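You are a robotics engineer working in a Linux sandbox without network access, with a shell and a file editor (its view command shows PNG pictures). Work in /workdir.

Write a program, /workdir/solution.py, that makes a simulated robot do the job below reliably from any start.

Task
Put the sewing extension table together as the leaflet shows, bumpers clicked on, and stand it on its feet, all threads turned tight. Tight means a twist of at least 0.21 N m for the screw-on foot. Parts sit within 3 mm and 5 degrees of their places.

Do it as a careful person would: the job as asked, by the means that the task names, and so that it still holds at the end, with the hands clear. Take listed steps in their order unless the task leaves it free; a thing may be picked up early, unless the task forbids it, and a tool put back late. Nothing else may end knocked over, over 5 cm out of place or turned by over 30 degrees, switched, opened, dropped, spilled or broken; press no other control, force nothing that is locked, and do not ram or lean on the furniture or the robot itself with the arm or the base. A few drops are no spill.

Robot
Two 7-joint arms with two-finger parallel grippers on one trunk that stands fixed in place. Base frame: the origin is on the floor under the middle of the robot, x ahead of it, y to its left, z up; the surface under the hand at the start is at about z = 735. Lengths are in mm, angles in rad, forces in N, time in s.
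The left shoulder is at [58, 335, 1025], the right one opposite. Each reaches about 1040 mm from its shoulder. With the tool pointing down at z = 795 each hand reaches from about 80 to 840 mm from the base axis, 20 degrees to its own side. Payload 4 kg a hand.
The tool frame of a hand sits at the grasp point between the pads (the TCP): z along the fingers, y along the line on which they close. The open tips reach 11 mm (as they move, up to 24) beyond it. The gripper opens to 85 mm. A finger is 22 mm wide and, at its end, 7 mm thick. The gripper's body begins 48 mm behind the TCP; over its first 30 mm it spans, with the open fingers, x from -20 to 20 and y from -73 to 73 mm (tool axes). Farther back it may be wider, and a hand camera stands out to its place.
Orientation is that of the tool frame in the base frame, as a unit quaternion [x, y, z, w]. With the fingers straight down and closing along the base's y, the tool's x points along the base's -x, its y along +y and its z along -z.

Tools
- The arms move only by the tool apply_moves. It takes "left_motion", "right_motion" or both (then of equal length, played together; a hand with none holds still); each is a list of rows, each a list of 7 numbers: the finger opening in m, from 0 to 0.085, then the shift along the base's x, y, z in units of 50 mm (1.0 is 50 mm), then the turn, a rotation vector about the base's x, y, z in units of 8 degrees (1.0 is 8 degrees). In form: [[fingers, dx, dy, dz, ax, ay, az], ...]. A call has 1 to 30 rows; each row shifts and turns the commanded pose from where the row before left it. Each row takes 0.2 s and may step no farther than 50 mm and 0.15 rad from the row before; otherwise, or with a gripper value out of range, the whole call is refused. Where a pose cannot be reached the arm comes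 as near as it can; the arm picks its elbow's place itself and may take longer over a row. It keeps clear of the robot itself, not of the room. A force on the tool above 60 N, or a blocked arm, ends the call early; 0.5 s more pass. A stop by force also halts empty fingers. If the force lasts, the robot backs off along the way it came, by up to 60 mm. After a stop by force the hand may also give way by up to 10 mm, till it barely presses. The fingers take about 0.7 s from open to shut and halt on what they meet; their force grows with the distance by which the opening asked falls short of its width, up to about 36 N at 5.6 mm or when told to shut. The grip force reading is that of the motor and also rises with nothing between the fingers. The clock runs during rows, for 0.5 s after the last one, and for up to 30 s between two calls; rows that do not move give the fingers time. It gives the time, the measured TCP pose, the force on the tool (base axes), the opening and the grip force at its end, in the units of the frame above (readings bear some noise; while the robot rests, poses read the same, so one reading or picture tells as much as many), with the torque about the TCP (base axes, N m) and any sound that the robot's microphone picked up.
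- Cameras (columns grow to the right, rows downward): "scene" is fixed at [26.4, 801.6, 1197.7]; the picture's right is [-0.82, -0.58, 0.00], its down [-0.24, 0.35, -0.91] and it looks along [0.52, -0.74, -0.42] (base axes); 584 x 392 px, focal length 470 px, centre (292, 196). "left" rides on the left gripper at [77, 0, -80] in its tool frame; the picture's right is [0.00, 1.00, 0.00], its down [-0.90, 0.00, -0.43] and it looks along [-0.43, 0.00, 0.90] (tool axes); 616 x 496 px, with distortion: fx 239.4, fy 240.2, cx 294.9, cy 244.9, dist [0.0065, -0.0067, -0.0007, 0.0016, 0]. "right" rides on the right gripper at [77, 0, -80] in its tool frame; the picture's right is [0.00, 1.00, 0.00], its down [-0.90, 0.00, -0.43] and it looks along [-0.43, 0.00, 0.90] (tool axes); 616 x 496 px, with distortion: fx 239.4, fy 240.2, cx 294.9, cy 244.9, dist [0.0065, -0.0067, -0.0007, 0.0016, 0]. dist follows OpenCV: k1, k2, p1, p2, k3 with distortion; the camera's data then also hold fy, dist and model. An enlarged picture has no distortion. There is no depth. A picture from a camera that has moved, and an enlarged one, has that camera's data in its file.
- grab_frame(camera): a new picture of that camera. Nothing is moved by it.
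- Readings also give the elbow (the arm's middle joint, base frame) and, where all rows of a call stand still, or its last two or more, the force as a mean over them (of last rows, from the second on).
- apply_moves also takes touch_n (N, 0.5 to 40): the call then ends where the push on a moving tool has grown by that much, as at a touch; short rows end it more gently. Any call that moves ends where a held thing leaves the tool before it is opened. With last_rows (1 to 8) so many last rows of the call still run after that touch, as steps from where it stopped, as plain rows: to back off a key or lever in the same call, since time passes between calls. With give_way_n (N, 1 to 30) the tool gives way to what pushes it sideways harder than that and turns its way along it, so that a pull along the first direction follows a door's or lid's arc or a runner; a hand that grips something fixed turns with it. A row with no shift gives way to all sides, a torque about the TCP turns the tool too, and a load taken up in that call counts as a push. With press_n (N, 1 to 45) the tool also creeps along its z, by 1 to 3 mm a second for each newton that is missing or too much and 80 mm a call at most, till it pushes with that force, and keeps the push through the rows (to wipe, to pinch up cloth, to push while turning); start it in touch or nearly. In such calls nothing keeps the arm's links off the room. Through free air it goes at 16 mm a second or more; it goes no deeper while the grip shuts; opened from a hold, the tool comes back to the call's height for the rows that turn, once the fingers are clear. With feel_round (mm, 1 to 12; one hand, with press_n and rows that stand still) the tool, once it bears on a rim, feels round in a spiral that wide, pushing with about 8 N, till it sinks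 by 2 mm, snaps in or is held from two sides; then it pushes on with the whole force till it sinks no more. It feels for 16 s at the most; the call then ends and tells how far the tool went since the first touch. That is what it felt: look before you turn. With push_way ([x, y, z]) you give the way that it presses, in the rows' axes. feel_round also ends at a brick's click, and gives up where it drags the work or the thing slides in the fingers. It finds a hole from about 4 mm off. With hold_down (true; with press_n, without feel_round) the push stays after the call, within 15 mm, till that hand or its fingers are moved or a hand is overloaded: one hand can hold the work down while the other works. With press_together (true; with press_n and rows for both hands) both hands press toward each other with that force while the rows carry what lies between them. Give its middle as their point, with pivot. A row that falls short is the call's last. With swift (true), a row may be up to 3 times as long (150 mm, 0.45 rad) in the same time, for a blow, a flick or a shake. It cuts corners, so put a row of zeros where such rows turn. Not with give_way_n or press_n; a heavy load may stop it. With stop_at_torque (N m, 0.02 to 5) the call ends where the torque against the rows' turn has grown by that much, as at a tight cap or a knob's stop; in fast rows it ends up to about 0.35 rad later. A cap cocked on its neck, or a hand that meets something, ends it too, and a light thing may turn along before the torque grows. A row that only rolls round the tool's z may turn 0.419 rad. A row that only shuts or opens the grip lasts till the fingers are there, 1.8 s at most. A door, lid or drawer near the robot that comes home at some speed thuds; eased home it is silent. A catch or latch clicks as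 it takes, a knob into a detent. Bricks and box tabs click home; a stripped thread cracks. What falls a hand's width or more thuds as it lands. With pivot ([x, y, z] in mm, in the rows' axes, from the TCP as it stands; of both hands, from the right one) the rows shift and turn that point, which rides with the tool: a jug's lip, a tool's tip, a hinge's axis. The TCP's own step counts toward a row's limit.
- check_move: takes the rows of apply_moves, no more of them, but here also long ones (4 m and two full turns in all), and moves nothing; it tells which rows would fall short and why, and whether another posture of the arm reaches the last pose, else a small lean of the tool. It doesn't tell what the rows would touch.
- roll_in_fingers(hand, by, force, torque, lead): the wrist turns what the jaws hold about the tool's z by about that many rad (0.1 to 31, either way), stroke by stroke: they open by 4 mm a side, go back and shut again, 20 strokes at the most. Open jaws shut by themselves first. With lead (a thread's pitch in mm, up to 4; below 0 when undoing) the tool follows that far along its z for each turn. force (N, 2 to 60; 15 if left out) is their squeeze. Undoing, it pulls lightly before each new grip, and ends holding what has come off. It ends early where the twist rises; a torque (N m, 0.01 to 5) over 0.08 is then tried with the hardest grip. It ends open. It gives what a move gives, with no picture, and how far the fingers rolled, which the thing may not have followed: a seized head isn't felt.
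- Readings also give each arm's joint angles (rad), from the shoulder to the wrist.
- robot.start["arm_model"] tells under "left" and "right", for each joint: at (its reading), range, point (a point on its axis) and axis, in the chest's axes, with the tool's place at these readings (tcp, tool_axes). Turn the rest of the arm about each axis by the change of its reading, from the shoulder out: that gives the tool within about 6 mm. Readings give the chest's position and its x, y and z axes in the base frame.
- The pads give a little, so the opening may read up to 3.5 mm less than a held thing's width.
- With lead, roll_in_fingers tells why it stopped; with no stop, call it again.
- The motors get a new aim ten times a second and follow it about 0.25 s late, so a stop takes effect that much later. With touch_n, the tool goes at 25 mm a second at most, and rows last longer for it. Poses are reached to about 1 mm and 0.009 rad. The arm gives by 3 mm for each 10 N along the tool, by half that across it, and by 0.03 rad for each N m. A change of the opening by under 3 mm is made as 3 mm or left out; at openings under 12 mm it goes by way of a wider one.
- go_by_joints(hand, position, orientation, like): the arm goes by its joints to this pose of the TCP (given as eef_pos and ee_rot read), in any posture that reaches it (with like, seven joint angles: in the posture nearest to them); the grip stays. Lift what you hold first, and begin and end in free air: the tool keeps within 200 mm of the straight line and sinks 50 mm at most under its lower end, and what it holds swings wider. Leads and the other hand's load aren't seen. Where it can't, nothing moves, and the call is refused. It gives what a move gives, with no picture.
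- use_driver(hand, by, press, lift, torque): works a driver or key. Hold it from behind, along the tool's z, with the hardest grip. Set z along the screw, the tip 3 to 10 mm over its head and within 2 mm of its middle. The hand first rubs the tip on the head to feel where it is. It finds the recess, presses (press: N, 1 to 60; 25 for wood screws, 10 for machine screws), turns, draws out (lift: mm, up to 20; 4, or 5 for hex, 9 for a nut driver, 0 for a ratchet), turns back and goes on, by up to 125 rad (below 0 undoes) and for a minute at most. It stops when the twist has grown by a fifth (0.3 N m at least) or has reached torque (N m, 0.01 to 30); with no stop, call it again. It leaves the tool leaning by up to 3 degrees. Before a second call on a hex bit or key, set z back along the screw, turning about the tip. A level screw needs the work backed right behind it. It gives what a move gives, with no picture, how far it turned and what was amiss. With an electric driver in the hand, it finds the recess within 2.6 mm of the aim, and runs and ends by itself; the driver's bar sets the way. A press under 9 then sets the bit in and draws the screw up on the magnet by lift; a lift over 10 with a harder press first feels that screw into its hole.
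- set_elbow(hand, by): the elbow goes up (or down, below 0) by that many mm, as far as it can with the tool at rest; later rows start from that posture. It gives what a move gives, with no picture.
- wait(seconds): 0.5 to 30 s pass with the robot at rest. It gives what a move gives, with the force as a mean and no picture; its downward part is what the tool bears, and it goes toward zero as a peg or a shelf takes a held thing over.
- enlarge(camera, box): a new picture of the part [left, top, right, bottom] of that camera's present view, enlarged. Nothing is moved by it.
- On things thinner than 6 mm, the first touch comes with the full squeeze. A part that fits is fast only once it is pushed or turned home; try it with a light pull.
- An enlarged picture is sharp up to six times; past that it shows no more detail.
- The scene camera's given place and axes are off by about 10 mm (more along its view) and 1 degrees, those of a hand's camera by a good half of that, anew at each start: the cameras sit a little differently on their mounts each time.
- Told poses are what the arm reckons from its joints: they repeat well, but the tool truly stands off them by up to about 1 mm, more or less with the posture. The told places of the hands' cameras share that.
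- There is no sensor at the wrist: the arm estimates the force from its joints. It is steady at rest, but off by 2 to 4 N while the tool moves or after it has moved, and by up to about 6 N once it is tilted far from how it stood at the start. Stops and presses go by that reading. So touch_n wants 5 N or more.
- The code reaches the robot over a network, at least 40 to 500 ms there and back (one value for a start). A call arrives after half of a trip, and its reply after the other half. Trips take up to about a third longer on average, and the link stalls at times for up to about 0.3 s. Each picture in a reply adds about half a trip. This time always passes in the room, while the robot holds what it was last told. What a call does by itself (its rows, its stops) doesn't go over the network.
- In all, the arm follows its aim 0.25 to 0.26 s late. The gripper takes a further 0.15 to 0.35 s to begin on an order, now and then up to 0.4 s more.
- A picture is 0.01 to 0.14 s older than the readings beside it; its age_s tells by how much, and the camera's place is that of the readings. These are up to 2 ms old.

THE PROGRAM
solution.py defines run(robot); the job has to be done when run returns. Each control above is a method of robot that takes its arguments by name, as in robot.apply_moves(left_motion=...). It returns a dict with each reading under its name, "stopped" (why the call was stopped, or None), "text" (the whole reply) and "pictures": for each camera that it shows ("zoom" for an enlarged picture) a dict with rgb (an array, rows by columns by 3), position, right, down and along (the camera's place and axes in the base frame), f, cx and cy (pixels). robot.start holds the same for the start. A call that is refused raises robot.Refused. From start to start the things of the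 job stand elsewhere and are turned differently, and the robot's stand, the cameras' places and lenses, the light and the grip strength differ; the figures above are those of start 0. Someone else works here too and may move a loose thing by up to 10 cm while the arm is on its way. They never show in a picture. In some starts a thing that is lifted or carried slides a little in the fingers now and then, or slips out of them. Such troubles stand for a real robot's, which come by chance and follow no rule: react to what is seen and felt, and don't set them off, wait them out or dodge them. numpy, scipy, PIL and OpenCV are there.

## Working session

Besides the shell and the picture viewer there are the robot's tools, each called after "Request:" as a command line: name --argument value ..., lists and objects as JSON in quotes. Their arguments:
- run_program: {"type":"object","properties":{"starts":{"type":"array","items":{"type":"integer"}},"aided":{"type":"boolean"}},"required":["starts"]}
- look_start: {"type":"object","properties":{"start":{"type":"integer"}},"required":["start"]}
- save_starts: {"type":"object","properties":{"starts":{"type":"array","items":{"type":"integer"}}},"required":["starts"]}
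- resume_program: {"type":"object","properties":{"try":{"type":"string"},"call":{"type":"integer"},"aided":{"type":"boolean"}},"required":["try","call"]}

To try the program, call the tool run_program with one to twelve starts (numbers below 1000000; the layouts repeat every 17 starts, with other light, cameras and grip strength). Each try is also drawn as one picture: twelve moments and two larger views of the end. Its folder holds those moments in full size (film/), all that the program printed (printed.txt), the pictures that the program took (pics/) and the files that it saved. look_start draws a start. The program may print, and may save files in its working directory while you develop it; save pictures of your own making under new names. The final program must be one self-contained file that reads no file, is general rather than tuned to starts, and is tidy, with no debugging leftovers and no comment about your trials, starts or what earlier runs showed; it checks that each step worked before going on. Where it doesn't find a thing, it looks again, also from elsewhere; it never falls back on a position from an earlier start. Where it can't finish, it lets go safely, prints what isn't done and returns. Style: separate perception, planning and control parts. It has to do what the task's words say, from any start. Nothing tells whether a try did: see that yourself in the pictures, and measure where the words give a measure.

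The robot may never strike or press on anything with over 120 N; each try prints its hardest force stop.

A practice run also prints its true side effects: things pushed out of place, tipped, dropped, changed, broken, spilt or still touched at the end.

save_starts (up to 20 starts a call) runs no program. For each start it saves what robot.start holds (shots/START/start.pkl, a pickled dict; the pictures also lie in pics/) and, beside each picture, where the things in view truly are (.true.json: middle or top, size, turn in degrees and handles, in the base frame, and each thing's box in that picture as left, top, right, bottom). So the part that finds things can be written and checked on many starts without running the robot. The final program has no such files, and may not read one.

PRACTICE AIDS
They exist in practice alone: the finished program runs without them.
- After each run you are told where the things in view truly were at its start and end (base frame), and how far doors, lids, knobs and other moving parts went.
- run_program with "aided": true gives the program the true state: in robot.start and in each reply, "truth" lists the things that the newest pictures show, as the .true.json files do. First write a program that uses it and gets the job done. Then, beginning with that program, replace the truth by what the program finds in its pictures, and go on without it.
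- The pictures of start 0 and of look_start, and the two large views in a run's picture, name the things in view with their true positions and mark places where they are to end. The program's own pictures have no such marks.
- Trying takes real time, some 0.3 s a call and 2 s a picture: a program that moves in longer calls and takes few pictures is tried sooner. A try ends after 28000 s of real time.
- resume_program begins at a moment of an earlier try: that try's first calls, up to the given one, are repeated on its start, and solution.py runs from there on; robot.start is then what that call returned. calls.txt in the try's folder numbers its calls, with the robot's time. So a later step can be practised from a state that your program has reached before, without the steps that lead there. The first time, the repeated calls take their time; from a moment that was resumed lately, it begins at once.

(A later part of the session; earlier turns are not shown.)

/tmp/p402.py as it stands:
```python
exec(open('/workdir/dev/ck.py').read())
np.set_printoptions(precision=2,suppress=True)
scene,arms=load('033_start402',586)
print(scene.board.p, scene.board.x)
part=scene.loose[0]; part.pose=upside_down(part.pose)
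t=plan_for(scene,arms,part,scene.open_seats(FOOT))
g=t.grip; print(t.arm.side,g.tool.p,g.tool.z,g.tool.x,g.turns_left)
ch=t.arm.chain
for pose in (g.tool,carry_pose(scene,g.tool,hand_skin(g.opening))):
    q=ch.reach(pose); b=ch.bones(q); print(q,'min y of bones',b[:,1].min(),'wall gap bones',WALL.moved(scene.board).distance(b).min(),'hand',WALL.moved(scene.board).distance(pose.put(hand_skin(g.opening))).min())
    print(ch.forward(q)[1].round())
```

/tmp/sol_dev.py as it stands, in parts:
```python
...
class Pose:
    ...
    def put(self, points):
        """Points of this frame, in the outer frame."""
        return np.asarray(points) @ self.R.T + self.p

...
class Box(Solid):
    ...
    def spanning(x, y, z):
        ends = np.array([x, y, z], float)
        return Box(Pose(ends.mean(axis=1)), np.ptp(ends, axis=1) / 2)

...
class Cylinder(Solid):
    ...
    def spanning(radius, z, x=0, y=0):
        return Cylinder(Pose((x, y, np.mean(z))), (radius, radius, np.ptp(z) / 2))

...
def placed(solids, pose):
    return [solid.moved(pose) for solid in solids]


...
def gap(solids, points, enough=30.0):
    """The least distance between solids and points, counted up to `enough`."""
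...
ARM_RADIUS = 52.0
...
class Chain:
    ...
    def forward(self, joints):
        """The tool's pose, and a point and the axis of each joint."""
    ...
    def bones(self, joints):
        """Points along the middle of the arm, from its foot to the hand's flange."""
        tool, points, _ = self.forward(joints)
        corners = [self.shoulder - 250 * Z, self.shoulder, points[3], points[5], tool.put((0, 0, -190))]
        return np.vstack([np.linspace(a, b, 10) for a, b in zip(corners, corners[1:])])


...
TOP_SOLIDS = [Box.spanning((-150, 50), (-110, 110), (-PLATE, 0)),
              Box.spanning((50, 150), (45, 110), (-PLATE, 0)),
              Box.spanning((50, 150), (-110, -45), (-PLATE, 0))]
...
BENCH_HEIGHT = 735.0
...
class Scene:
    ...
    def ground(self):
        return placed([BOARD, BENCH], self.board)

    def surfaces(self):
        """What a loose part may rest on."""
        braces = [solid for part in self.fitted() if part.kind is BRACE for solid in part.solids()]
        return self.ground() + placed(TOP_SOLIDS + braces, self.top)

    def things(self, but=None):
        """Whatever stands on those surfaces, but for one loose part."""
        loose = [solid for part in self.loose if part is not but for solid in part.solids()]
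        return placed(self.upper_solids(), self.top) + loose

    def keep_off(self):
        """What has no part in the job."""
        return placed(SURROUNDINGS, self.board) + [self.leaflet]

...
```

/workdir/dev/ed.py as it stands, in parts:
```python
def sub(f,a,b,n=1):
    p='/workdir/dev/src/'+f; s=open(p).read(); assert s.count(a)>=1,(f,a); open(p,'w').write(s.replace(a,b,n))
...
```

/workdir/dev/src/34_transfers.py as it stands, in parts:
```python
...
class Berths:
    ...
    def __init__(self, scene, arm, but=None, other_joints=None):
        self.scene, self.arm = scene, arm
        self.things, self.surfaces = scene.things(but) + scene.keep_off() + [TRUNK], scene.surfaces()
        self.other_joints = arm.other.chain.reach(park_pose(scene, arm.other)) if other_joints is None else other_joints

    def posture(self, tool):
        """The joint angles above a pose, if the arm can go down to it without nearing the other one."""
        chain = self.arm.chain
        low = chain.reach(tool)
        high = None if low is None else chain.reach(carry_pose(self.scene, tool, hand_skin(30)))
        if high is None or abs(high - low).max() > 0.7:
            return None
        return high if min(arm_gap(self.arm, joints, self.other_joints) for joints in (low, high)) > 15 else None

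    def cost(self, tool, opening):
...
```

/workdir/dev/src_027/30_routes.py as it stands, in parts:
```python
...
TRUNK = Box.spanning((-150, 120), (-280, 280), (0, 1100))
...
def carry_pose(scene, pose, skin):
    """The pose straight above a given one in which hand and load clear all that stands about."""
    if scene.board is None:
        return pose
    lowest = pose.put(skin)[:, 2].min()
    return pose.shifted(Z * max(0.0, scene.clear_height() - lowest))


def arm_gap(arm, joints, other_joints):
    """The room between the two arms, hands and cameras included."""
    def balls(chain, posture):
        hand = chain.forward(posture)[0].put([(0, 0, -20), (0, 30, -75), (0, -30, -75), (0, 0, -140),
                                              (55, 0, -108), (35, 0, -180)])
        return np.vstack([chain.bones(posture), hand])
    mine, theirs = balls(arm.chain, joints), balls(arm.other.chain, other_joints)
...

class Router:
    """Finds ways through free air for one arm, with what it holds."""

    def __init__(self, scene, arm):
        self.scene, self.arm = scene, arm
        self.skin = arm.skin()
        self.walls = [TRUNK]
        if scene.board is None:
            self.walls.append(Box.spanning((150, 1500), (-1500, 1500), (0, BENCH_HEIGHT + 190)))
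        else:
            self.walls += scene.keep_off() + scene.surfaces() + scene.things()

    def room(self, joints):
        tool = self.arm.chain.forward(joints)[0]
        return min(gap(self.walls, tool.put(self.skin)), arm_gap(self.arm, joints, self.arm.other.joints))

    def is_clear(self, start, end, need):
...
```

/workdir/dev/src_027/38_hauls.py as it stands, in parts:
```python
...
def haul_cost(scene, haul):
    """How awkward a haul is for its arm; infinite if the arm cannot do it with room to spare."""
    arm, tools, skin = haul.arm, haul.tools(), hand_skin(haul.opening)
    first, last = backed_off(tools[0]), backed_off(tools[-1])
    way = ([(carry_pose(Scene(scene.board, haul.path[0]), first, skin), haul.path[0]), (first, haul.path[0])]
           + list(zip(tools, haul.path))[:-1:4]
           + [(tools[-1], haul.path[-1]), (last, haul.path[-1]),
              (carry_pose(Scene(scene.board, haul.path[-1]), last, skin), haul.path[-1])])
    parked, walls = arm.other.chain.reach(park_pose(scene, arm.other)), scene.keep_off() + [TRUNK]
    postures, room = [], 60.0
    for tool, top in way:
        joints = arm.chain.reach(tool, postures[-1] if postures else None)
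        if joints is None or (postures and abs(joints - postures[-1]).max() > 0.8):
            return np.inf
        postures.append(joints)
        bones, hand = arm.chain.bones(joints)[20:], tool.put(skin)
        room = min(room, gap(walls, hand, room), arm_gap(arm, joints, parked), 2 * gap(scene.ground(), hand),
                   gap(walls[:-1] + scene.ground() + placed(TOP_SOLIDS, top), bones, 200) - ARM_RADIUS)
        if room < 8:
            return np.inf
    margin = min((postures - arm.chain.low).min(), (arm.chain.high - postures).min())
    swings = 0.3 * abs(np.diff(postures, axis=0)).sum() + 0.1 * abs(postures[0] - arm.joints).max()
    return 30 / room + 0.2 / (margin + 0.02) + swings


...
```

```bash
cd /workdir; cat dev/src/44_handling.py dev/src/50_job.py
```

```text
# ======================================================================================
# Control: handling parts
# ======================================================================================

HOVER = 5.0         # between a part and the tip of its stud or pin, while it is lined up
LINED_UP = 0.6      # how far it may then be off to the side
ENTERED = 3.5       # how far it has to sink before it counts as being on
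SEATED = 6.0        # how far above its seat a part may be let go
MOST_SLIDE = {BUMPER: 1.5, BRACE: 2.5, LEG: 1.5, FOOT: 1.8}
PROBES = np.vstack([np.zeros((2, 3)), 0.7 * circle(4), 1.5 * circle(7)])


def go_above(scene, arm, tool):
    above = carry_pose(scene, tool, arm.skin())
    now = arm.pose
    if length(above.p - now.p) > 40 or length(turn_of(above.R @ now.R.T)) > 0.3:
        travel(scene, arm, above)
    elif arm.move(above):
        raise Setback(f"the {arm.side} hand was stopped on its way")


def descend(arm, tool, gentle=6.0):
    """Goes down to a pose, feeling its way, the last of it slowly. Gives how far above it the tool ends."""
    now = arm.pose
    turning = tool.shifted(Z * min(gentle, max(now.p[2] - tool.p[2], 0)))
    arm.play(arm.rows(now, turning, pace=20) + arm.rows(turning, tool, pace=1.6), touch_n=TOUCH)
    return arm.pose.p[2] - tool.p[2]


def look_at_load(arm):
    """The held part's pose in the tool frame, as the hand's camera shows it."""
    part = arm.load.grip.part
    view = arm.look() if arm.load.part.kind is BRACE else arm.look(arm.pose.put(part.p), 34)
    return locate_load(arm.load.part.kind, part, view)


def holds(arm):
    return abs(arm.opening - arm.load.grip.width + 1) < 4


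def let_go(scene, arm, opening):
    arm.set_fingers(opening)
    if arm.load:
        scene.held.remove(arm.load.part.kind)
    arm.load = None


def level_brace(arm):
    """Raises a sloping brace's lower end straight up till it is level, lest a hole of it jam on a stud."""
    brace = arm.pose @ arm.load.grip.part
    low, high = sorted((brace.put(x * X) for x in BRACE_HOLES), key=lambda hole: hole[2])
    if high[2] - low[2] > 10:
        middle = level(low) + length(high - low) / 2 * unit(level(high - low)) + (high[2] + 8) * Z
        arm.move(Pose(middle, axes(Z, brace.x)) @ arm.load.grip.part.inverse(), pace=3)


def take(scene, transfer):
    arm, part, grip = transfer.arm, transfer.part, transfer.grip
    get_ready(scene, arm, grip.opening)
    go_above(scene, arm, grip.tool)
    if descend(arm, grip.tool, gentle=3) > 1.5:
        raise Setback(f"the fingers met something on their way to the {part.kind.name}")
    missed_by = arm.look().tool.take(grip.tool.p)
    grip.part = grip.part.shifted(missed_by * (1, 0, 1))
    arm.set_fingers(0)
    arm.load = transfer
    scene.loose.remove(part)
    scene.held.append(part.kind)
    note("taken", missed_by, arm.opening)
    if not holds(arm):
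        let_go(scene, arm, grip.opening)
        raise Setback(f"the fingers missed the {part.kind.name}")
    transfer.first_sight = look_at_load(arm)
    if part.kind is BRACE:
        level_brace(arm)
    rise(scene, arm)


def push(scene, nudge):
    arm = nudge.arm
    get_ready(scene, arm, 0)
    go_above(scene, arm, nudge.start)
    if descend(arm, nudge.start, gentle=3) < 1.5:
        arm.shift(nudge.shift, pace=3, touch_n=TOUCH)
        arm.shift(-3 * unit(nudge.shift))
    rise(scene, arm)


def check_load(arm, leeway=1.0):
    """Makes sure that the part is still in the fingers. One that has slid is no longer fitted directly."""
    transfer = arm.load
    kind, seat = transfer.part.kind, transfer.seat
    if not holds(arm):
        raise Setback(f"the {kind.name} slipped out of the fingers")
    if transfer.direct:
        slide = apparent_shift(kind, arm.camera, transfer.first_sight, look_at_load(arm))
        note("slide", slide)
        if slide > MOST_SLIDE[kind] * max(leeway, seat.slides):     # one that keeps sliding is felt on instead
            transfer.direct, seat.slides = False, seat.slides + 1
            raise Setback(f"the {kind.name} slid in the fingers")


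def set_down(scene, arm):
    transfer = arm.load
    kind, tool = transfer.part.kind, plan_setting_down(scene, transfer)
    if tool is None:
        raise Setback(f"no room to set the {kind.name} down")
    transfer.direct = False
    go_above(scene, arm, tool)
    check_load(arm)
    if descend(arm, tool.shifted(-4 * Z), gentle=12) > 20:
        raise Setback(f"the {kind.name} met something on its way down")
    pose = tool @ transfer.grip.part
    let_go(scene, arm, transfer.grip.opening)
    if kind.reversible and abs(pose.z[2]) > 0.9:
        pose = Pose(pose.p, axes(Z, pose.x))
    scene.loose.append(Part(kind, pose))
    rise(scene, arm)


def line_up(scene, arm, facing):
    """Brings the held part just above the tip of its stud or pin. Gives the tool's pose at the seat."""
    seat, grip = arm.load.seat, arm.load.grip
    lift = (seat.approach + HOVER) * Z
    if descend(arm, seated_tool(scene, seat, scene.top.R @ facing, grip.part).shifted(lift), gentle=0) > 2:
        raise Setback(f"the {seat.kind.name} met something above its seat")
    points = grip.part.put(seat.kind.skin)
    for _ in range(4):
        tool = glance_at_top(scene, arm)
        seated = seated_tool(scene, seat, scene.top.R @ facing, grip.part)
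        miss = length(level(seated.put(points) - tool.put(points))).max()
        note("line up", miss, seated.p + lift - tool.p)
        if miss < LINED_UP:
            break
        arm.play(arm.rows(tool, seated.at_height(tool.p[2])))
    return seated


def lower(arm, height, pace, touch):
    """Goes straight down to a height, or till it touches."""
    arm.play(arm.rows(arm.pose, arm.pose.at_height(height), pace), touch_n=touch)
    return arm.pose.p[2]


def feel_on(arm, aim, sinks):
    """Feels round a pose till the held part sinks that far below it. Gives whether it did."""
    for count, probe in enumerate(PROBES):
        if count:
            arm.move(arm.pose.at_height(aim.p[2] + 3))
            arm.move(aim.shifted(probe + 3 * Z))
        depth = aim.p[2] - lower(arm, aim.p[2] - 6, 1.5, TOUCH)
        note("probe", probe, depth, arm.pose.p - aim.p)
        if depth > sinks:
            return True
    return False


def slip_on(arm, seat, seated):
    """Lowers the held part on to its seat, as far as it goes without being driven. Gives whether it got there."""
    if not feel_on(arm, seated.shifted(seat.approach * Z), -2.5 if seat.kind is FOOT else ENTERED):
        return False
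    if seat.kind is FOOT:       # its thread stops it at the very tip
        return True
    height = seated.p[2]
    for touch in (TOUCH, TOUCH, 2 * TOUCH):
        if arm.pose.p[2] > height + SEATED and lower(arm, height + 3, 20, touch) > height + 2 * SEATED:
            feel_on(arm, seated.at_height(arm.pose.p[2]), ENTERED)      # it has caught on the stud's shoulder
        elif lower(arm, height - 2, 1.3, touch) < height + SEATED:
            return True
    return False


def mount(scene, arm):
    """Puts the held part on its seat, and makes sure that it sits there."""
    transfer = arm.load
    seat, tool = transfer.seat, plan_mounting(scene, transfer)
    if tool is None:
        transfer.direct = False
        raise Setback(f"the {arm.side} hand cannot put the {seat.kind.name} on its seat")
    facing = (tool @ transfer.grip.part).x @ scene.top.R
    go_above(scene, arm, tool)
    check_load(arm, leeway=1.5)
    sight_top(scene, arm)
    seated = line_up(scene, arm, facing)
    check_load(arm)
    arm.link.sounds.clear()
    if not (slip_on(arm, seat, seated) and holds(arm)):
        raise Setback(f"the {seat.kind.name} did not go on")
    note("slip on", arm.pose.p - seated.p, arm.reading("ft_force"))
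    if seat.kind is FOOT:
        start_thread(scene, arm, seat)
    let_go(scene, arm, transfer.grip.opening)
    seat.filled, seat.presses = True, 0
    if seat.kind is BUMPER:
        click_on(scene, arm, seat)
    leave_seat(scene, arm, seat)


def leave_seat(scene, arm, seat):
    """Lifts the hand off a fitted part, and makes sure that the part has stayed."""
    rise(scene, arm)
    if not check_seat(scene, arm, seat):
        seat.filled = False
        raise Setback(f"the {seat.kind.name} does not show on its seat")


def has_clicked(arm):
    return any("snap" in sound or "click" in sound for sound in arm.link.sounds)


def click_on(scene, arm, seat):
    """Presses the bumper under the hand with the shut fingers, harder each time, till it clicks."""
    tool = arm.pose.at_height(scene.top.p[2] + BUMPER.height + tip_reach(0))
    if not has_clicked(arm):
        arm.move(tool.shifted((BUMPER.drive + 6) * Z))
        arm.set_fingers(0)
        descend(arm, tool.shifted(-3 * Z), gentle=12)
    for force in (25, 35, 45):
        if not has_clicked(arm):
            arm.play([arm.row()] * 10, press_n=force)
            note("press", force, arm.pose.p - tool.p, arm.reading("ft_force"))
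    if not has_clicked(arm):
        arm.shift(-20 * Z, pace=2)
        note("shove", arm.pose.p - tool.p, arm.reading("ft_force"))
    seat.home, seat.presses = has_clicked(arm), seat.presses + 1


def press_again(scene, arms, seat):
    """Goes back to a bumper that sits on its pin without having clicked."""
    arm, facing = plan_pressing(scene, arms, seat)
    if arm is None:
        raise Setback("no hand can reach the bumper")
    get_ready(scene, arm, BUMPER.width + 2 * SLACKS[0])
    go_above(scene, arm, over_bumper(scene, seat, facing))
    sight_top(scene, arm)
    if descend(arm, over_bumper(scene, seat, facing), gentle=0) > 2:
        raise Setback("the fingers met something on their way to a bumper")
    arm.link.sounds.clear()
    click_on(scene, arm, seat)
    leave_seat(scene, arm, seat)
# ======================================================================================
# The job
# ======================================================================================

MOST_SETBACKS, MOST_STEPS, MOST_PRESSES = 30, 120, 3


def make_room(scene, arms, kind):
    """Pushes a part of a kind, or else one that lies next to it, into the open, if that can be done."""
    wanted = [part for part in scene.loose if part.kind is kind]
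    beside = [part for part in scene.loose if part.kind is not kind
              and any(gap(part.solids(), other.pose.put(kind.skin)) < 25 for other in wanted)]
    for part in wanted + beside:
        nudge = plan_nudging(scene, arms, part)
        if nudge is not None:
            push(scene, nudge)
            return


def fetch(scene, arms, kind):
    """Takes up the next part of a kind, after a close look at it with the hand that takes it."""
    transfer, examiners = plan_next(scene, arms, kind), []
    if transfer is None:
        make_room(scene, arms, kind)
        raise Setback(f"no {kind.name} was found that a hand can take")
    while transfer is not None and transfer.arm not in examiners:
        inspect(scene, transfer)
        examiners.append(transfer.arm)
        seats = [transfer.seat] + [seat for seat in scene.open_seats(kind) if seat is not transfer.seat]
        transfer = plan_for(scene, arms, transfer.part, seats)
    if transfer is not None:
        take(scene, transfer)


def next_step(scene, arms):
    """Does the next thing that the leaflet asks for. Gives whether there was one."""
    for arm in arms:
        if arm.load:
            park(scene, arm.other)
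            (mount if arm.load.direct and arm.load.failures < 2 else set_down)(scene, arm)
            return True
    for seat in scene.seats:
        if seat.kind is BUMPER and seat.filled and not seat.home and seat.presses < MOST_PRESSES:
            press_again(scene, arms, seat)
            return True
    for kind in KINDS:
        if scene.open_seats(kind):
            fetch(scene, arms, kind)
            return True
    for seat in scene.seats:
        if seat.kind is FOOT and not seat.home:
            screw_home(scene, arms, seat)
            return True
    if not is_on_its_feet(scene.top):
        turn_over(scene, arms)
        return True
    return False


def back_off(scene, arms):
    """Frees the hands of everything but a part that they carry, and lifts them clear."""
    arms[0].link.call("wait", seconds=1.5)
    for arm in arms:
        if arm.load and holds(arm):
            arm.load.failures += 1
        else:
            let_go(scene, arm, max(arm.opening + 8, 40))
        rise(scene, arm)


def finish(scene, arms):
    setbacks, stale = 0, False
    for _ in range(MOST_STEPS):
        try:
            if stale and all(arm.load is None or arm.load.failures % 3 == 0 for arm in arms):
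                look_round(scene, arms)
                stale = False
            checkpoint(scene, arms)
            if not next_step(scene, arms):
                return
        except (Setback, ValueError) as setback:     # the latter from pictures that no shape can be fitted to
            print(f"Trying again: {setback}.")
            setbacks, stale = setbacks + 1, True
            if setbacks > MOST_SETBACKS:
                raise GaveUp(f"too many setbacks, the last being that {setback}") from None
            back_off(scene, arms)
    raise GaveUp("it took too many steps")


def stand_down(scene, arms):
    """Puts down whatever the hands still hold, and takes them clear."""
    for arm in arms:
        with contextlib.suppress(Setback):
            if arm.load and holds(arm):
                set_down(scene, arm)
        if arm.load and holds(arm):
            lower(arm, BENCH_HEIGHT, 20, TOUCH)
        let_go(scene, arm, max(arm.opening + 8, 40))
        rise(scene, arm)
    for arm in arms:
        with contextlib.suppress(Setback):
            park(scene, arm)


def left_to_do(scene):
    """What is missing from the job, in words."""
    faults = []
    for kind in KINDS:
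        seats = [seat for seat in scene.seats if seat.kind is kind]
        counts = {"fitted": sum(not seat.filled for seat in seats),
                  "driven home": sum(seat.filled and not seat.home for seat in seats) if kind.drive else 0}
        faults += [f"{kind.name} not {state} ({count} of {len(seats)})" for state, count in counts.items() if count]
    if scene.top is None or not is_on_its_feet(scene.top):
        faults.append("the table does not stand on its feet")
    return faults


def run(robot):
    scene, arms = Scene(), make_arms(robot)
    try:
        find_workplace(scene, arms)
        finish(scene, arms)
    except Exception as reason:     # whatever went wrong, the hands have to let go safely
        print(f"Giving up: {reason}.")
    stand_down(scene, arms)
    faults = left_to_do(scene)
    print(f"Not done: {'; '.join(faults)}." if faults else "Done: the table is put together and stands on its feet.")
```

```bash
cd /workdir; cat dev/src/32_grips.py; cat /tmp/plan2.py; sed -n 1,200p dev/src/10_geometry.py | grep -n "def gap" -A18; cat dev/ed.py
```

```text
# ======================================================================================
# Planning: grips
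# ======================================================================================

FLOOR_ROOM = 1.5        # left between the finger tips and what lies under them
SLACKS = (8.0, 4.0)     # left between each open finger and the part
MOST_LEAN = 61 * DEG
GRIP_DEPTH = {BUMPER: 5.0, BRACE: 2.4, LEG: 4.0, FOOT: 6.9}     # of the finger tips below the middle


@dataclass
class Grip:
    tool: Pose          # where the tool takes the part
    part: Pose          # the part in the tool frame
    width: float        # between the pads
    slack: float
    up: np.ndarray      # the direction in the part's frame that points up when it is let go
    turns_left: int = 0
    cost: float = 0.0

    @property
    def opening(self):
        return self.width + 2 * self.slack


def is_ready(part):
    """Whether a part stands as it will be fitted."""
    return angle_between(part.pose.z, Z) < 4 * DEG


def facings(kind, frame):
    """The ways in which an upright part's x may point within a frame without changing its look."""
    return [frame.x, -frame.x] if kind is BRACE else circle(24)


def upright_grips(part):
    """Sets of grips from which a part can be fitted, best first. Those in a set differ only in their facing."""
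    kind = part.kind
    # A brace is held a little off its middle, so that the hand's camera sees the hole at its front.
    for slack, offset in itertools.product(SLACKS, (30, 50, 0, -30) if kind is BRACE else (0,)):
        tool = downward((offset, 0, tip_reach(kind.width) - GRIP_DEPTH[kind]), X)
        yield [Grip(Pose(part.pose.p, axes(Z, facing)) @ tool, tool.inverse(), kind.width, slack, Z)
               for facing in facings(kind, part.pose)]


def grip_frames(part):
    """Ways to come at a part: a pose of the part that looks like its own, the tool's axes in it, and a cost."""
    pose = part.pose
    if part.kind is BRACE:
        rolls, leans = (0, 4, -4, 8, -8, 15, -15), (0, 15, -15)
        for sign, offset, roll, lean in itertools.product((-1, 1), range(-90, 91, 30), rolls, leans):
            frame = downward(offset * X, sign * X).turned(roll * DEG * X).turned(lean * DEG * Y)
            yield pose, frame, abs(offset) / 15 + abs(roll) / 6 + abs(lean) / 10
        return
    if abs(pose.z[2]) > np.cos(6 * DEG):
        ways = [(Pose(pose.p, axes(pose.z, facing)), Y) for facing in circle(16)]
    else:
        ways = [(Pose(pose.p, axes(pose.z, Z)), across) for across in (Y, -Y, Z, -Z)[:4 if abs(pose.z[2]) < 0.2 else 2]]
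    leans = np.array([0, 15, -15, 31, -31, 38, -38, 45, -45, 52, -52]) * DEG
    for (pose, across), lean in itertools.product(ways, leans):
        down = np.cross(across, np.cross(across, Z @ pose.R))
        yield pose, Pose(R=axes(down, np.cross(across, down))).turned(lean * across), 4 * abs(lean) + 5 * lean ** 4


def resting_ups(kind, across):
    """The directions in a part's frame that may point up when it is set down from a grip.

    Each comes with the number of quarter turns that the part then still needs.
    """
    if kind is BRACE:
        return [(np.cross(X, across) * np.sign(across[1]), 0)]
    lying = [(X, 1), (-X, 1)]
    return lying if abs(across[2]) > 0.5 else [(Z, 0), (-Z, 0 if kind.reversible else 2)] + lying


def extent(kind, way):
    """How far a part reaches from its middle along a direction of its frame."""
    return (kind.skin @ way).max()


def contact_points(kind, frame):
    """For each pad, the points of a part on which it can bear, in a frame with the tool's axes."""
    body = kind.solids[0]
    if kind is BRACE:
        return frame.take(np.array([[(frame.p[0], y, z) for z in spread(-3.5, 3.5, 0.5)] for y in (-11, 11)]))
    if abs(frame.y[2]) > 0.5:
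        return frame.take(np.vstack([share * body.half[0] * circle(16) for share in (0.6, 0.85)]))[None]
    return frame.take(body.pose.put(np.clip(spread(-1, 1, 0.05) * body.half[2], -9, 9)[:, None] * Z))[None]


def deepest_grip(kind, frame, floors, width, slack):
    """Slides the tool from a frame at the part to where its pads cover most while its tips clear the floors.

    All is in the part's frame. Gives the tool's pose and the share of a full hold.
    """
    alongs = [0.0] if kind is BRACE else spread(-12, 12, 1.5)
    along, depth = (grid.reshape(-1, 1, 1) for grid in np.meshgrid(alongs, spread(-8, 12, 0.5)))
    tips = along * X + depth * Z
    corners = np.array([(x, sign * y, 0) for x in (-PAD_HALF_WIDTH, 0, PAD_HALF_WIDTH) for sign in (-1, 1)
                        for y in (width / 2, width / 2 + 7, width / 2 + slack + 7)])
    clear = clearance(floors, frame.put(tips + corners)).min(axis=1) >= FLOOR_ROOM
    contacts = contact_points(kind, frame)
    inside = np.minimum(PAD_HALF_WIDTH - abs(contacts[..., 0] - along), depth - contacts[..., 2])
    hold = np.clip(inside / 2, 0, 1).mean(axis=2).min(axis=1) * clear
    best = np.argmax(hold - 0.004 * abs(along).ravel())
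    return Pose(frame.put(tips[best, 0] - tip_reach(width) * Z), frame.R), hold[best]


def free_grips(scene, part):
    """The grips by which a part can be shifted or turned, best first."""
    kind, grips = part.kind, []
    for pose, frame, cost in grip_frames(part):
        width, floors = 2 * extent(kind, frame.y), placed(scene.surfaces(), pose.inverse())
        for (up, turns_left), slack in itertools.product(resting_ups(kind, frame.y), SLACKS):
            last_lean = angle_between(-frame.z, up)
            if last_lean > MOST_LEAN:
                continue
            last_floor = Box.spanning((-300, 300), (-300, 300), (-50, 0)).moved(resting_frame(kind, up, frame.y))
            tool, hold = deepest_grip(kind, frame, floors + [last_floor], width, slack)
            if hold > 0.25 and gap([last_floor], tool.put(hand_skin(width + 2 * slack))) > 0.5:
                grips.append(Grip(pose @ tool, tool.inverse(), width, slack, up, turns_left,
                                  cost + 12 * (1 - hold) - 0.5 * slack + 5 * last_lean ** 4))
    return sorted(grips, key=lambda grip: (grip.turns_left, grip.cost))


def resting_frame(kind, up, across):
    """The floor's frame in that of a part which rests with a direction up."""
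    return Pose(-up * extent(kind, -up), axes(up, across))
import sys; sys.path.insert(0,'/workdir/dev')
from fake import *
TIGHT=int(sys.argv[2])
def lean(p): return np.degrees(angle_between(-p.z,Z))
def scatter(scene,part,rng,wide):
    k=part.kind
    for _ in range(200):
        p=scene.board.put((rng.uniform(-165,165),rng.uniform(-450,450),0)) if wide else scene.top.put((rng.uniform(-190,190),rng.uniform(-150,150),0))
        fl=[scene.floor_at(p+s) for s in 25*circle(8)]
        if np.ptp(fl)>.5: continue
        if k is BRACE: pose=Pose(p,axes(Z,heading(rng.uniform(0,7))))
        else: pose=Pose(p,axes(heading(rng.uniform(0,7)),Z)) if rng.random()<.7 else Pose(p,axes(-Z if not k.reversible else Z,X))
        pose=pose.at_height(fl[0]+extent(k,-Z@pose.R))
        if gap(scene.keep_off(),pose.put(k.skin))>10 and (TIGHT or 30)>gap(scene.things(but=part),pose.put(k.skin),29)>1 and gap(scene.surfaces(),pose.put(k.skin))>-.3: part.pose=pose; return
for seed in eval(sys.argv[1]):
    st=seed%17; rng=np.random.default_rng(seed)
    scene,arms=fake(st); out=[]; t0=time.time(); worst=0
    for kind in KINDS:
        done=False
        for n in range(14):
            if not scene.open_seats(kind): break
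            if seed>=17 and not done and (rng.random()<.4 or len(scene.open_seats(kind))==1):
                scatter(scene,[p for p in scene.loose if p.kind is kind][0],rng,rng.random()<.5); done=True
            t=time.time(); T=plan_next(scene,arms,kind); worst=max(worst,time.time()-t)
            if T is None:
                P=[p for p in scene.loose if p.kind is kind][0]; t=time.time(); N=plan_nudging(scene,arms,P)
                if N:
                    out.append(f'<NUDGE {N.arm.side} {N.shift.round()} {N.start.z.round(1)} {time.time()-t:.0f}s>'); P.pose=P.pose.shifted(N.shift-4*unit(N.shift))
                    P.pose=P.pose.shifted(-Z*gap(scene.surfaces(),P.pose.put(kind.skin))); continue
                out.append(f'NOPLAN {kind.name} {[(scene.top.take(p.pose.p).round(),p.pose.p.round(),p.pose.z.round(1)) for p in scene.loose if p.kind is kind]}'); pickle.dump([(p.kind.name,p.pose.p,p.pose.R) for p in scene.loose],open(f'/tmp/np{seed}{kind.name}.pkl','wb'))
                scene.loose=[p for p in scene.loose if p.kind is not kind]
                for s in scene.open_seats(kind): s.filled=True
                break
            a,L=T.arm,T.grip
            if plan_lookouts(scene,T.arm,T) is None and plan_lookouts(scene,T.arm.other,T) is None: out.append('NOLOOK')
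            scene.loose.remove(T.part)
            if T.direct: T.seat.filled=True; out.append(a.side[0].upper())
            else:
                P=plan_setting_down(scene,T); new=P@L.part
                new=new.turned(rng.normal()*3*DEG*Z).shifted(level(rng.normal(size=3)))
                if kind is BRACE: new=Pose(new.p,axes(Z,new.x))
                if kind.reversible and new.z[2]<-.5: new=upside_down(new)
                scene.loose.append(Part(kind,new))
                out.append(f'[{a.side[0]}{np.degrees(angle_between(T.part.pose.z,Z)):.0f}>{np.degrees(angle_between(new.z,Z)):.0f}]')
        else: out.append('LOOP')
        out.append('|')
    print(seed,st,''.join(out),'%.0fs worst %.1f'%(time.time()-t0,worst),flush=True)
183:def gap(solids, points, enough=30.0):
184-    """The least distance between solids and points, counted up to `enough`."""
185-    centre = (points.min(axis=0) + points.max(axis=0)) / 2
186-    radius = length(points - centre).max()
187-    for solid in solids:
188-        if solid.distance(centre) - radius < enough:
189-            enough = min(enough, solid.distance(points).min())
190-    return enough
def sub(f,a,b,n=1):
    p='/workdir/dev/src/'+f; s=open(p).read(); assert s.count(a)>=1,(f,a); open(p,'w').write(s.replace(a,b,n))
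def redef(f,name,new):
    """replace a top-level def/class (with its decorators)"""
    import ast
    p='/workdir/dev/src/'+f; s=open(p).read(); L=s.split('\n')
    n=[x for x in ast.parse(s).body if getattr(x,'name',None)==name][0]
    a=min([n.lineno]+[d.lineno for d in n.decorator_list])-1; b=n.end_lineno
    new=new.strip('\n').split('\n') if new else []
    open(p,'w').write('\n'.join(L[:a]+new+L[b+(0 if new else 2):]))
```

```bash
cd /workdir; cat dev/src/36_strokes.py dev/src/46_screwing.py dev/src/48_turning.py dev/src/00_head.py
```

```text
# ======================================================================================
# Planning: pressing and screwing
# ======================================================================================

PITCH = 1.25
ROLL_STEP = 0.15
ROLLING_OPENING = FOOT.width + 8
CAGE_OPENING = FOOT.width + 3
LEAST_HOLD_DISTANCE = 240.0
LAST_STROKE = 1.4


def over_bumper(scene, seat, facing):
    """The tool's pose with the finger tips a little above a bumper that is still to be pressed on."""
    return downward(scene.top.put(seat.pose.p) + Z * (BUMPER.height / 2 + BUMPER.drive + 6 + tip_reach(0)), facing)


def plan_pressing(scene, arms, seat):
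    """The arm that is best able to press a bumper, and where its camera is to point; both None if neither is."""
    for arm in sorted(arms, key=lambda arm: strain(arm, scene.top.put(seat.pose.p))):
        tool = Berths(scene, arm).best([over_bumper(scene, seat, facing) for facing in circle(12)], BUMPER.width)
        if tool is not None:
            return arm, tool.x
    return None, None


def free_roll(berths, tool, joints, opening):
    """How far the tool can roll clockwise from a pose by its last joint."""
    arm = berths.arm
    sense = np.sign(arm.chain.forward(joints)[2][6] @ tool.z)
    most = arm.chain.high[6] - joints[6] if sense > 0 else joints[6] - arm.chain.low[6]
    for roll in np.arange(0, most, 2 * ROLL_STEP):
        points = tool.turned(roll * tool.z).put(hand_skin(opening))
        if (gap(berths.things, points) < 2
                or arm_gap(arm, joints + sense * roll * np.eye(7)[6], berths.other_joints) < 15):
            return max(roll - 2 * ROLL_STEP, 0.0)
    return most


def over_foot(scene, seat, facing):
    """The tool's pose round a foot on its stud, with the pads reaching past its underside."""
    return downward(scene.top.put(seat.pose.p) + Z * (tip_reach(FOOT.width) - FOOT.height / 2 - 1), facing)


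@dataclass
class Screwing:
    """One hand turns a foot while the other keeps the top from turning along."""

    arm: "Arm"
    facing: np.ndarray      # where the turning hand's camera points at the start of a stroke, in the top's frame
    stroke: float
    held: Seat
    held_facing: np.ndarray

    @property
    def last_start(self):
        """How far into a stroke the tightening begins.

        A foot that slips in the fingers walks along the pads. So these lie along the line to the other hand,
        which keeps the top from following.
        """
        along = np.arctan2(np.cross(self.held_facing, self.facing)[2], self.held_facing @ self.facing) % np.pi
        wanted = along - LAST_STROKE / 2 + np.pi * np.arange(-1, 3)
        possible = np.clip(wanted, 0.1, self.stroke - LAST_STROKE)
        return possible[np.argmin(abs(possible - wanted) - 1e-3 * possible)]

    @property
    def last_facing(self):
        return turn(-self.last_start * Z) @ self.facing


def plan_screwing(scene, arms, seat):
    """The best way to screw a foot home; None if there is none."""
    options = []
    for arm, held, sign in itertools.product(arms, scene.seats, (-1, 1)):
        away = held.pose.p - seat.pose.p
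        if held.kind is not FOOT or length(away) < LEAST_HOLD_DISTANCE:
            continue
        hold = over_foot(scene, held, sign * scene.top.R @ away)
        hold_berths = Berths(scene, arm.other)
        if hold_berths.cost(hold, FOOT.width + 2 * SLACKS[0]) == np.inf:
            continue
        berths = Berths(scene, arm, other_joints=arm.other.chain.reach(hold))
        for facing in circle(24):
            tool = over_foot(scene, seat, scene.top.R @ facing)
            if berths.cost(tool, ROLLING_OPENING) < np.inf:
                joints = arm.chain.reach(tool)
                stroke = free_roll(berths, tool, joints, ROLLING_OPENING) - 0.3
                room = arm_gap(arm, joints, berths.other_joints)
                cost = -stroke - min(room, 100) / 50 + (strain(arm, tool.p) + strain(arm.other, hold.p)) / 200
                options.append((cost, Screwing(arm, facing, stroke, held, sign * unit(away))))
    options = [option for option in options if option[1].stroke > LAST_STROKE + 0.1]
    return min(options, key=lambda option: option[0])[1] if options else None
# ======================================================================================
# Control: screwing
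# ======================================================================================

FREE_TURN = 31.5        # a foot turns at least this far before it bears on its leg
SURE_TURN = 42.0        # and should be tight by now
MOST_TURN = 70.0
JAMMED_TWIST = 0.6
TIGHT_TWIST, LEAST_TWIST = 0.28, 0.23
PROOFS = 3              # how often in a row a foot has to take the twist, as the arm only estimates it


def roll(arm, angle, **options):
    """Rolls the tool clockwise, following the thread. Gives how far it went and whether it was stopped."""
    count, start = int(abs(angle) / ROLL_STEP) + 1, arm.pose
    row = arm.row(-Z * PITCH * angle / count / (2 * np.pi), -Z * angle / count)
    done = 0.0
    for first in range(0, count, 18):
        stopped = arm.play([row] * min(18, count - first), **options)
        done, start = done + turn_of(arm.pose.R @ start.R.T) @ -Z, arm.pose
        if stopped:
            return done, True
    return done, False


def start_thread(scene, arm, seat):
    """Turns the foot that rests on its stud until the thread holds it."""
    stroke = free_roll(Berths(scene, arm), arm.pose, arm.joints, ROLLING_OPENING)
    arm.shift(-1.5 * Z)
    seat.turned, _ = roll(arm, stroke, stop_at_torque=JAMMED_TWIST)
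    note("start thread", seat.turned, arm.reading("ft_force"))


def centre_on_foot(scene, arm, seat, facing):
    tool = glance_at_top(scene, arm)
    arm.play(arm.rows(tool, over_foot(scene, seat, scene.top.R @ facing)))


def reach_foot(scene, arm, seat, facing, opening):
    """Brings the open fingers down round a foot."""
    arm.set_fingers(FOOT.width + 2 * SLACKS[0])
    go_above(scene, arm, over_foot(scene, seat, scene.top.R @ facing))
    sight_top(scene, arm)
    if descend(arm, over_foot(scene, seat, scene.top.R @ facing), gentle=0) > 2:
        raise Setback("the fingers met something on their way to a foot")
    centre_on_foot(scene, arm, seat, facing)
    arm.set_fingers(opening)


def grip_foot(arm):
    arm.set_fingers(0)
    if abs(arm.opening - FOOT.width) > 3:
        raise Setback("the fingers missed a foot")


def run_down(arm, seat, stroke):
    """Turns a foot on in long strokes till it is nearly down. Gives how far the tool is left rolled."""
    start, rolled, jammed = arm.pose, 0.0, False
    while seat.turned < FREE_TURN - 0.2 and not jammed:
        if rolled:
            roll(arm, -rolled)
            arm.move(start)
        grip_foot(arm)
        rolled, jammed = roll(arm, min(stroke, FREE_TURN - seat.turned), stop_at_torque=JAMMED_TWIST)
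        seat.turned += rolled
        arm.set_fingers(ROLLING_OPENING)
        note("stroke", seat.turned, jammed, arm.pose.p - start.p)
    return rolled


def twist_foot(arm, seat):
    """Turns a foot on by a short stroke, or till it takes the full twist. Gives whether it took that."""
    twist = TIGHT_TWIST if seat.turned < SURE_TURN else LEAST_TWIST
    reply = arm.link.call("roll_in_fingers", hand=arm.side, by=LAST_STROKE, torque=twist, lead=PITCH)
    arm.asked_opening = arm.opening
    seat.turned += max(reply["fingers rolled"], 0.5)
    note("twist", seat.turned, reply["fingers rolled"], reply["stopped"], tru(arm))
    if reply["stopped"] and "twist" not in reply["stopped"]:
        raise Setback(f"the tightening of a foot was stopped: {reply['stopped']}")
    return "torque asked for" in (reply["stopped"] or "")


def tighten(scene, plan, seat):
    proofs = 0
    while proofs < PROOFS:
        if seat.turned > MOST_TURN:
            raise GaveUp("a foot turns without getting tight")
        centre_on_foot(scene, plan.arm, seat, plan.last_facing)
        proofs = proofs + 1 if twist_foot(plan.arm, seat) else 0


def screw_home(scene, arms, seat):
    """Screws a foot tight, while the other hand keeps the top in place by another foot."""
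    plan = plan_screwing(scene, arms, seat)
    if plan is None:
        raise Setback("the hands cannot both reach the top to screw a foot on")
    arm, holder = plan.arm, plan.arm.other
    for each in arms:
        park(scene, each)
    reach_foot(scene, holder, plan.held, plan.held_facing, CAGE_OPENING)
    reach_foot(scene, arm, seat, plan.facing, ROLLING_OPENING)
    rolled = run_down(arm, seat, plan.stroke)
    roll(arm, plan.last_start - rolled)
    checkpoint(scene, arms)
    grip_foot(holder)
    tighten(scene, plan, seat)
    seat.home = True
    for each in (holder, arm):
        each.set_fingers(FOOT.width + 2 * SLACKS[0])
        rise(scene, each)
    if not check_seat(scene, arm, seat):
        seat.home = False
        raise Setback("a foot does not show on its seat")
# ======================================================================================
# Control: turning the table over
# ======================================================================================

def follow(arm, tools):
    """Takes the tool through a row of poses. Gives the reason if it was stopped."""
    return arm.play([row for start, end in zip(tools, tools[1:]) for row in arm.rows(start, end)])


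def take_hold(scene, haul):
    arm, tool = haul.arm, haul.tools()[0]
    get_ready(scene, arm, haul.opening)
    go_above(scene, arm, backed_off(tool))
    arm.move(backed_off(tool))
    arm.move(backed_off(tool, 4), pace=20, touch_n=1.5 * TOUCH)
    if length(arm.pose.p - backed_off(tool, 4).p) < 3:
        arm.move(tool, pace=1.6, touch_n=1.5 * TOUCH)
    note("at hold", tool.take(arm.pose.p), arm.reading("ft_force"))
    if length(arm.pose.p - tool.p) < 3:
        arm.set_fingers(0)
        if abs(arm.opening - haul.width + 1) < 4:
            return
    leave_hold(scene, haul)
    raise Setback("the fingers did not get hold of the table")


def leave_hold(scene, haul):
    arm = haul.arm
    arm.set_fingers(haul.opening)
    arm.move(backed_off(arm.pose), pace=15)
    rise(scene, arm)


def turn_over(scene, arms):
    """Does the next haul toward standing the table on its feet, and looks where that has left it."""
    haul = plan_haul(scene, arms)
    if haul is None:
        raise Setback("no way was found to turn the table over")
    arm, tools = haul.arm, haul.tools()
    note("haul", arm.side, haul.tool, haul.path[0], haul.path[-1])
    take_hold(scene, haul)
    stopped = follow(arm, tools)
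    note("hauled", tools[-1].take(arm.pose.p), turn_of(arm.pose.R @ tools[-1].R.T) / DEG, arm.opening, arm.reading("ft_force"), arm.reading("torque"), arm.joints)
    scene.top = haul.path[-1]
    if stopped and abs(arm.opening - haul.width + 1) < 4:
        reached = int(np.argmin([length(tool.p - arm.pose.p) for tool in tools]))
        follow(arm, [arm.pose] + tools[reached::-1])
        scene.top = haul.path[0]
    elif stopped:
        scene.top = max(haul.path[0], haul.path[-1], key=lambda top: top.p[2] * (not is_on_its_feet(top)))
    leave_hold(scene, haul)
    if stopped:
        raise Setback(f"the {arm.side} hand was stopped while it moved the table: {stopped}")
    look_round(scene, arms)
"""Puts the sewing extension table together and stands it on its feet.

The file has five parts: models, perception, planning, control and the job itself.
Lengths are in mm, angles in rad, forces in N and twists in N m.
"""
import contextlib
import functools
import itertools
from dataclasses import dataclass, field

import cv2
import numpy as np
from scipy import ndimage, optimize
from scipy.spatial.transform import Rotation


class Setback(Exception):
    """A step went wrong in a way that a fresh look and another try may mend."""


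class Refusal(Setback):
    """The robot refused a call."""


class GaveUp(Exception):
    """The job cannot be finished."""
```

```bash
cd /workdir; cp -r dev/src dev/src_033; cat > /tmp/e.py <<'EOF'
import sys; sys.path.insert(0,'/workdir/dev')
from ed import *
sub('30_routes.py','''class Router:''','''def forearm_gap(arm, joints, solids):
    """The room between solids and an arm, from its elbow to its wrist's end."""
    return gap(solids, arm.chain.bones(joints)[20:], 200) - ARM_RADIUS


class Router:''')
sub('30_routes.py','''        self.walls = [TRUNK]
        if scene.board is None:
            self.walls.append(Box.spanning((150, 1500), (-1500, 1500), (0, BENCH_HEIGHT + 190)))
        else:
            self.walls += scene.keep_off() + scene.surfaces() + scene.things()

    def room(self, joints):
        tool = self.arm.chain.forward(joints)[0]
        return min(gap(self.walls, tool.put(self.skin)), arm_gap(self.arm, joints, self.arm.other.joints))
''','''        if scene.board is None:
            self.bounds = [Box.spanning((150, 1500), (-1500, 1500), (0, BENCH_HEIGHT + 190))]
            self.walls = [TRUNK] + self.bounds
        else:
            self.bounds = scene.keep_off()
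            self.walls = [TRUNK] + self.bounds + scene.surfaces() + scene.things()

    def room(self, joints):
        arm = self.arm
        return min(gap(self.walls, arm.chain.forward(joints)[0].put(self.skin)),
                   forearm_gap(arm, joints, self.bounds), arm_gap(arm, joints, arm.other.joints))
''')
sub('34_transfers.py','''        """The joint angles above a pose, if the arm can go down to it without nearing the other one."""''','''        """The joint angles above a pose, if the arm can go down to it with room to spare."""''')
sub('34_transfers.py','''        return high if min(arm_gap(self.arm, joints, self.other_joints) for joints in (low, high)) > 15 else None
''','''        room = min(min(arm_gap(self.arm, joints, self.other_joints) - 10, forearm_gap(self.arm, joints, self.bounds))
                   for joints in (low, high))
        return high if room > 5 else None
''')
sub('34_transfers.py','''        self.things, self.surfaces = scene.things(but) + scene.keep_off() + [TRUNK], scene.surfaces()
''','''        self.bounds, self.surfaces = scene.keep_off(), scene.surfaces()
        self.things = scene.things(but) + self.bounds + [TRUNK]
''')
sub('38_hauls.py','''        bones, hand = arm.chain.bones(joints)[20:], tool.put(skin)
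''','''        hand = tool.put(skin)
''')
sub('38_hauls.py','''gap(walls[:-1] + scene.ground() + placed(TOP_SOLIDS, top), bones, 200) - ARM_RADIUS)''','''forearm_gap(arm, joints, walls[:-1] + scene.ground() + placed(TOP_SOLIDS, top)))''')
EOF
python3 /tmp/e.py; python3 /tmp/p402.py; cat dev/fake.py; grep -n "def leaflet_room" -A10 dev/src/*.py
```

```text
[469.9   39.27 744.05] [1.   0.01 0.  ]
right [ 457.93 -329.46  768.8 ] [-0.56  0.56 -0.62] [-0.44  0.44  0.79] 1
[-0.3   1.16  0.    1.25 -0.38  1.58  2.82] min y of bones -502.02156662356794 wall gap bones 66.84148906485092 hand 67.8204982942255
[[  60. -330.  896.]
 [  58. -335. 1024.]
 [ 241. -397. 1109.]
 [ 427. -447. 1193.]
 [ 562. -482. 1038.]
 [ 630. -502.  959.]
 [ 537. -409.  856.]]
[-0.3   0.98  0.    1.26 -0.39  1.73  2.76] min y of bones -502.0227852915169 wall gap bones 66.84018226860235 hand 67.82049855434963
[[  60. -330.  896.]
 [  58. -335. 1024.]
 [ 224. -392. 1141.]
 [ 394. -437. 1258.]
 [ 551. -478. 1127.]
 [ 630. -502. 1061.]
 [ 537. -409.  958.]]
"""offline scenes from the saved truth"""
import sys,pickle,time; sys.path.insert(0,'/workdir/dev')
from data import *
from truth import truth
class FakeRobot:
    def __init__(s,st): s.start=pickle.load(open(f'/workdir/shots/{st}/start.pkl','rb'))
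def set_joints(arm,q):
    p=arm.chain.forward(q)[0]; r=arm.link.readings
    r[arm.side+'_joint angles']=list(q); r[arm.side+'_eef_pos']=list(p.p); r[arm.side+'_ee_rot']=list(Rotation.from_matrix(p.R).as_quat())
def fake(st):
    arms=make_arms(FakeRobot(st)); scene=Scene(); T=truth(st)
    for t in T:
        c=np.array(t['centre'],float); yw=t['yaw']*DEG
        if 'board' in t['name']: scene.board=Pose((*c[:2],744),turn(Z*(yw+np.pi/2)))
        elif 'table top' in t['name']: scene.top=Pose((*c[:2],749.5),turn(Z*yw))
    for t in T:
        c=np.array(t['centre'],float); yw=t['yaw']*DEG
        for k in KINDS:
            if t['name'].endswith(k.name):
                pose=Pose(c,turn(Z*yw))
                tl=t['tilt']*DEG
                if tl>2*DEG:
                    l=scene.board.take(c); out=scene.board.R@(np.sign(l[0])*X if 170-abs(l[0])<400-abs(l[1]) else np.sign(l[1])*Y)
                    if t['tilt']>85: pose=pose.turned(tl*pose.x)
                    elif k is BRACE:
                        best=None
                        for r in np.arange(-16,17,1.):
                            for q in np.arange(-4,4.1,.25):
                                P=pose.turned(r*DEG*pose.x).turned(q*DEG*pose.y); g=abs(gap(scene.surfaces(),P.put(k.skin)))+abs(angle_between(P.z,Z)-tl)/DEG*.3
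                                if best is None or g<best[0]: best=(g,P)
                        pose=best[1]
                    else: pose=pose.turned(tl*np.cross(Z,out))
                pose=pose.shifted(-Z*gap(scene.surfaces(),pose.put(k.skin)))
                p=Part(k,pose); p.truth=t; scene.loose.append(p)
    L=[t for t in T if 'leaflet' in t['name']]
    if L:
        yw=(L[0]['yaw']+90)*DEG; c=np.array(L[0]['centre'])-96.5*heading(yw); c[2]=735
        scene.leaflet=leaflet_room(Pose(c,turn(yw*Z)@turn(LEAFLET_LEAN*Y)),-220,220)
    else: scene.leaflet=leaflet_room(leaflet_pose(scene.board,250,0),-300,300)
    if scene.board.x[0]<0: scene.board=scene.board.turned(np.pi*Z)
    for a in arms: set_joints(a,a.chain.reach(park_pose(scene,a)))
    return scene,arms
dev/src/24_searching.py:64:def leaflet_room(pose, left=-900, right=900):
dev/src/24_searching.py-65-    """The room that a leaflet takes up between two ends, with some to spare."""
dev/src/24_searching.py-66-    return Box.spanning((-6, 200), (left - 15, right + 15), (-100, LEAFLET_HEIGHT + 10)).moved(pose)
dev/src/24_searching.py-67-
dev/src/24_searching.py-68-
dev/src/24_searching.py-69-def find_leaflet(board, views):
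dev/src/24_searching.py-70-    """The room taken up by the leaning plane on which the views agree about a print; None if there is none."""
dev/src/24_searching.py-71-    step = 7.0
dev/src/24_searching.py-72-    ys, span = np.arange(-480, 481, step), int(LEAFLET_WIDTH / step)
dev/src/24_searching.py-73-    grid = np.stack(np.meshgrid([0.0], ys, np.arange(50, LEAFLET_HEIGHT, step), indexing="ij"), axis=-1)[0]
dev/src/24_searching.py-74-
```

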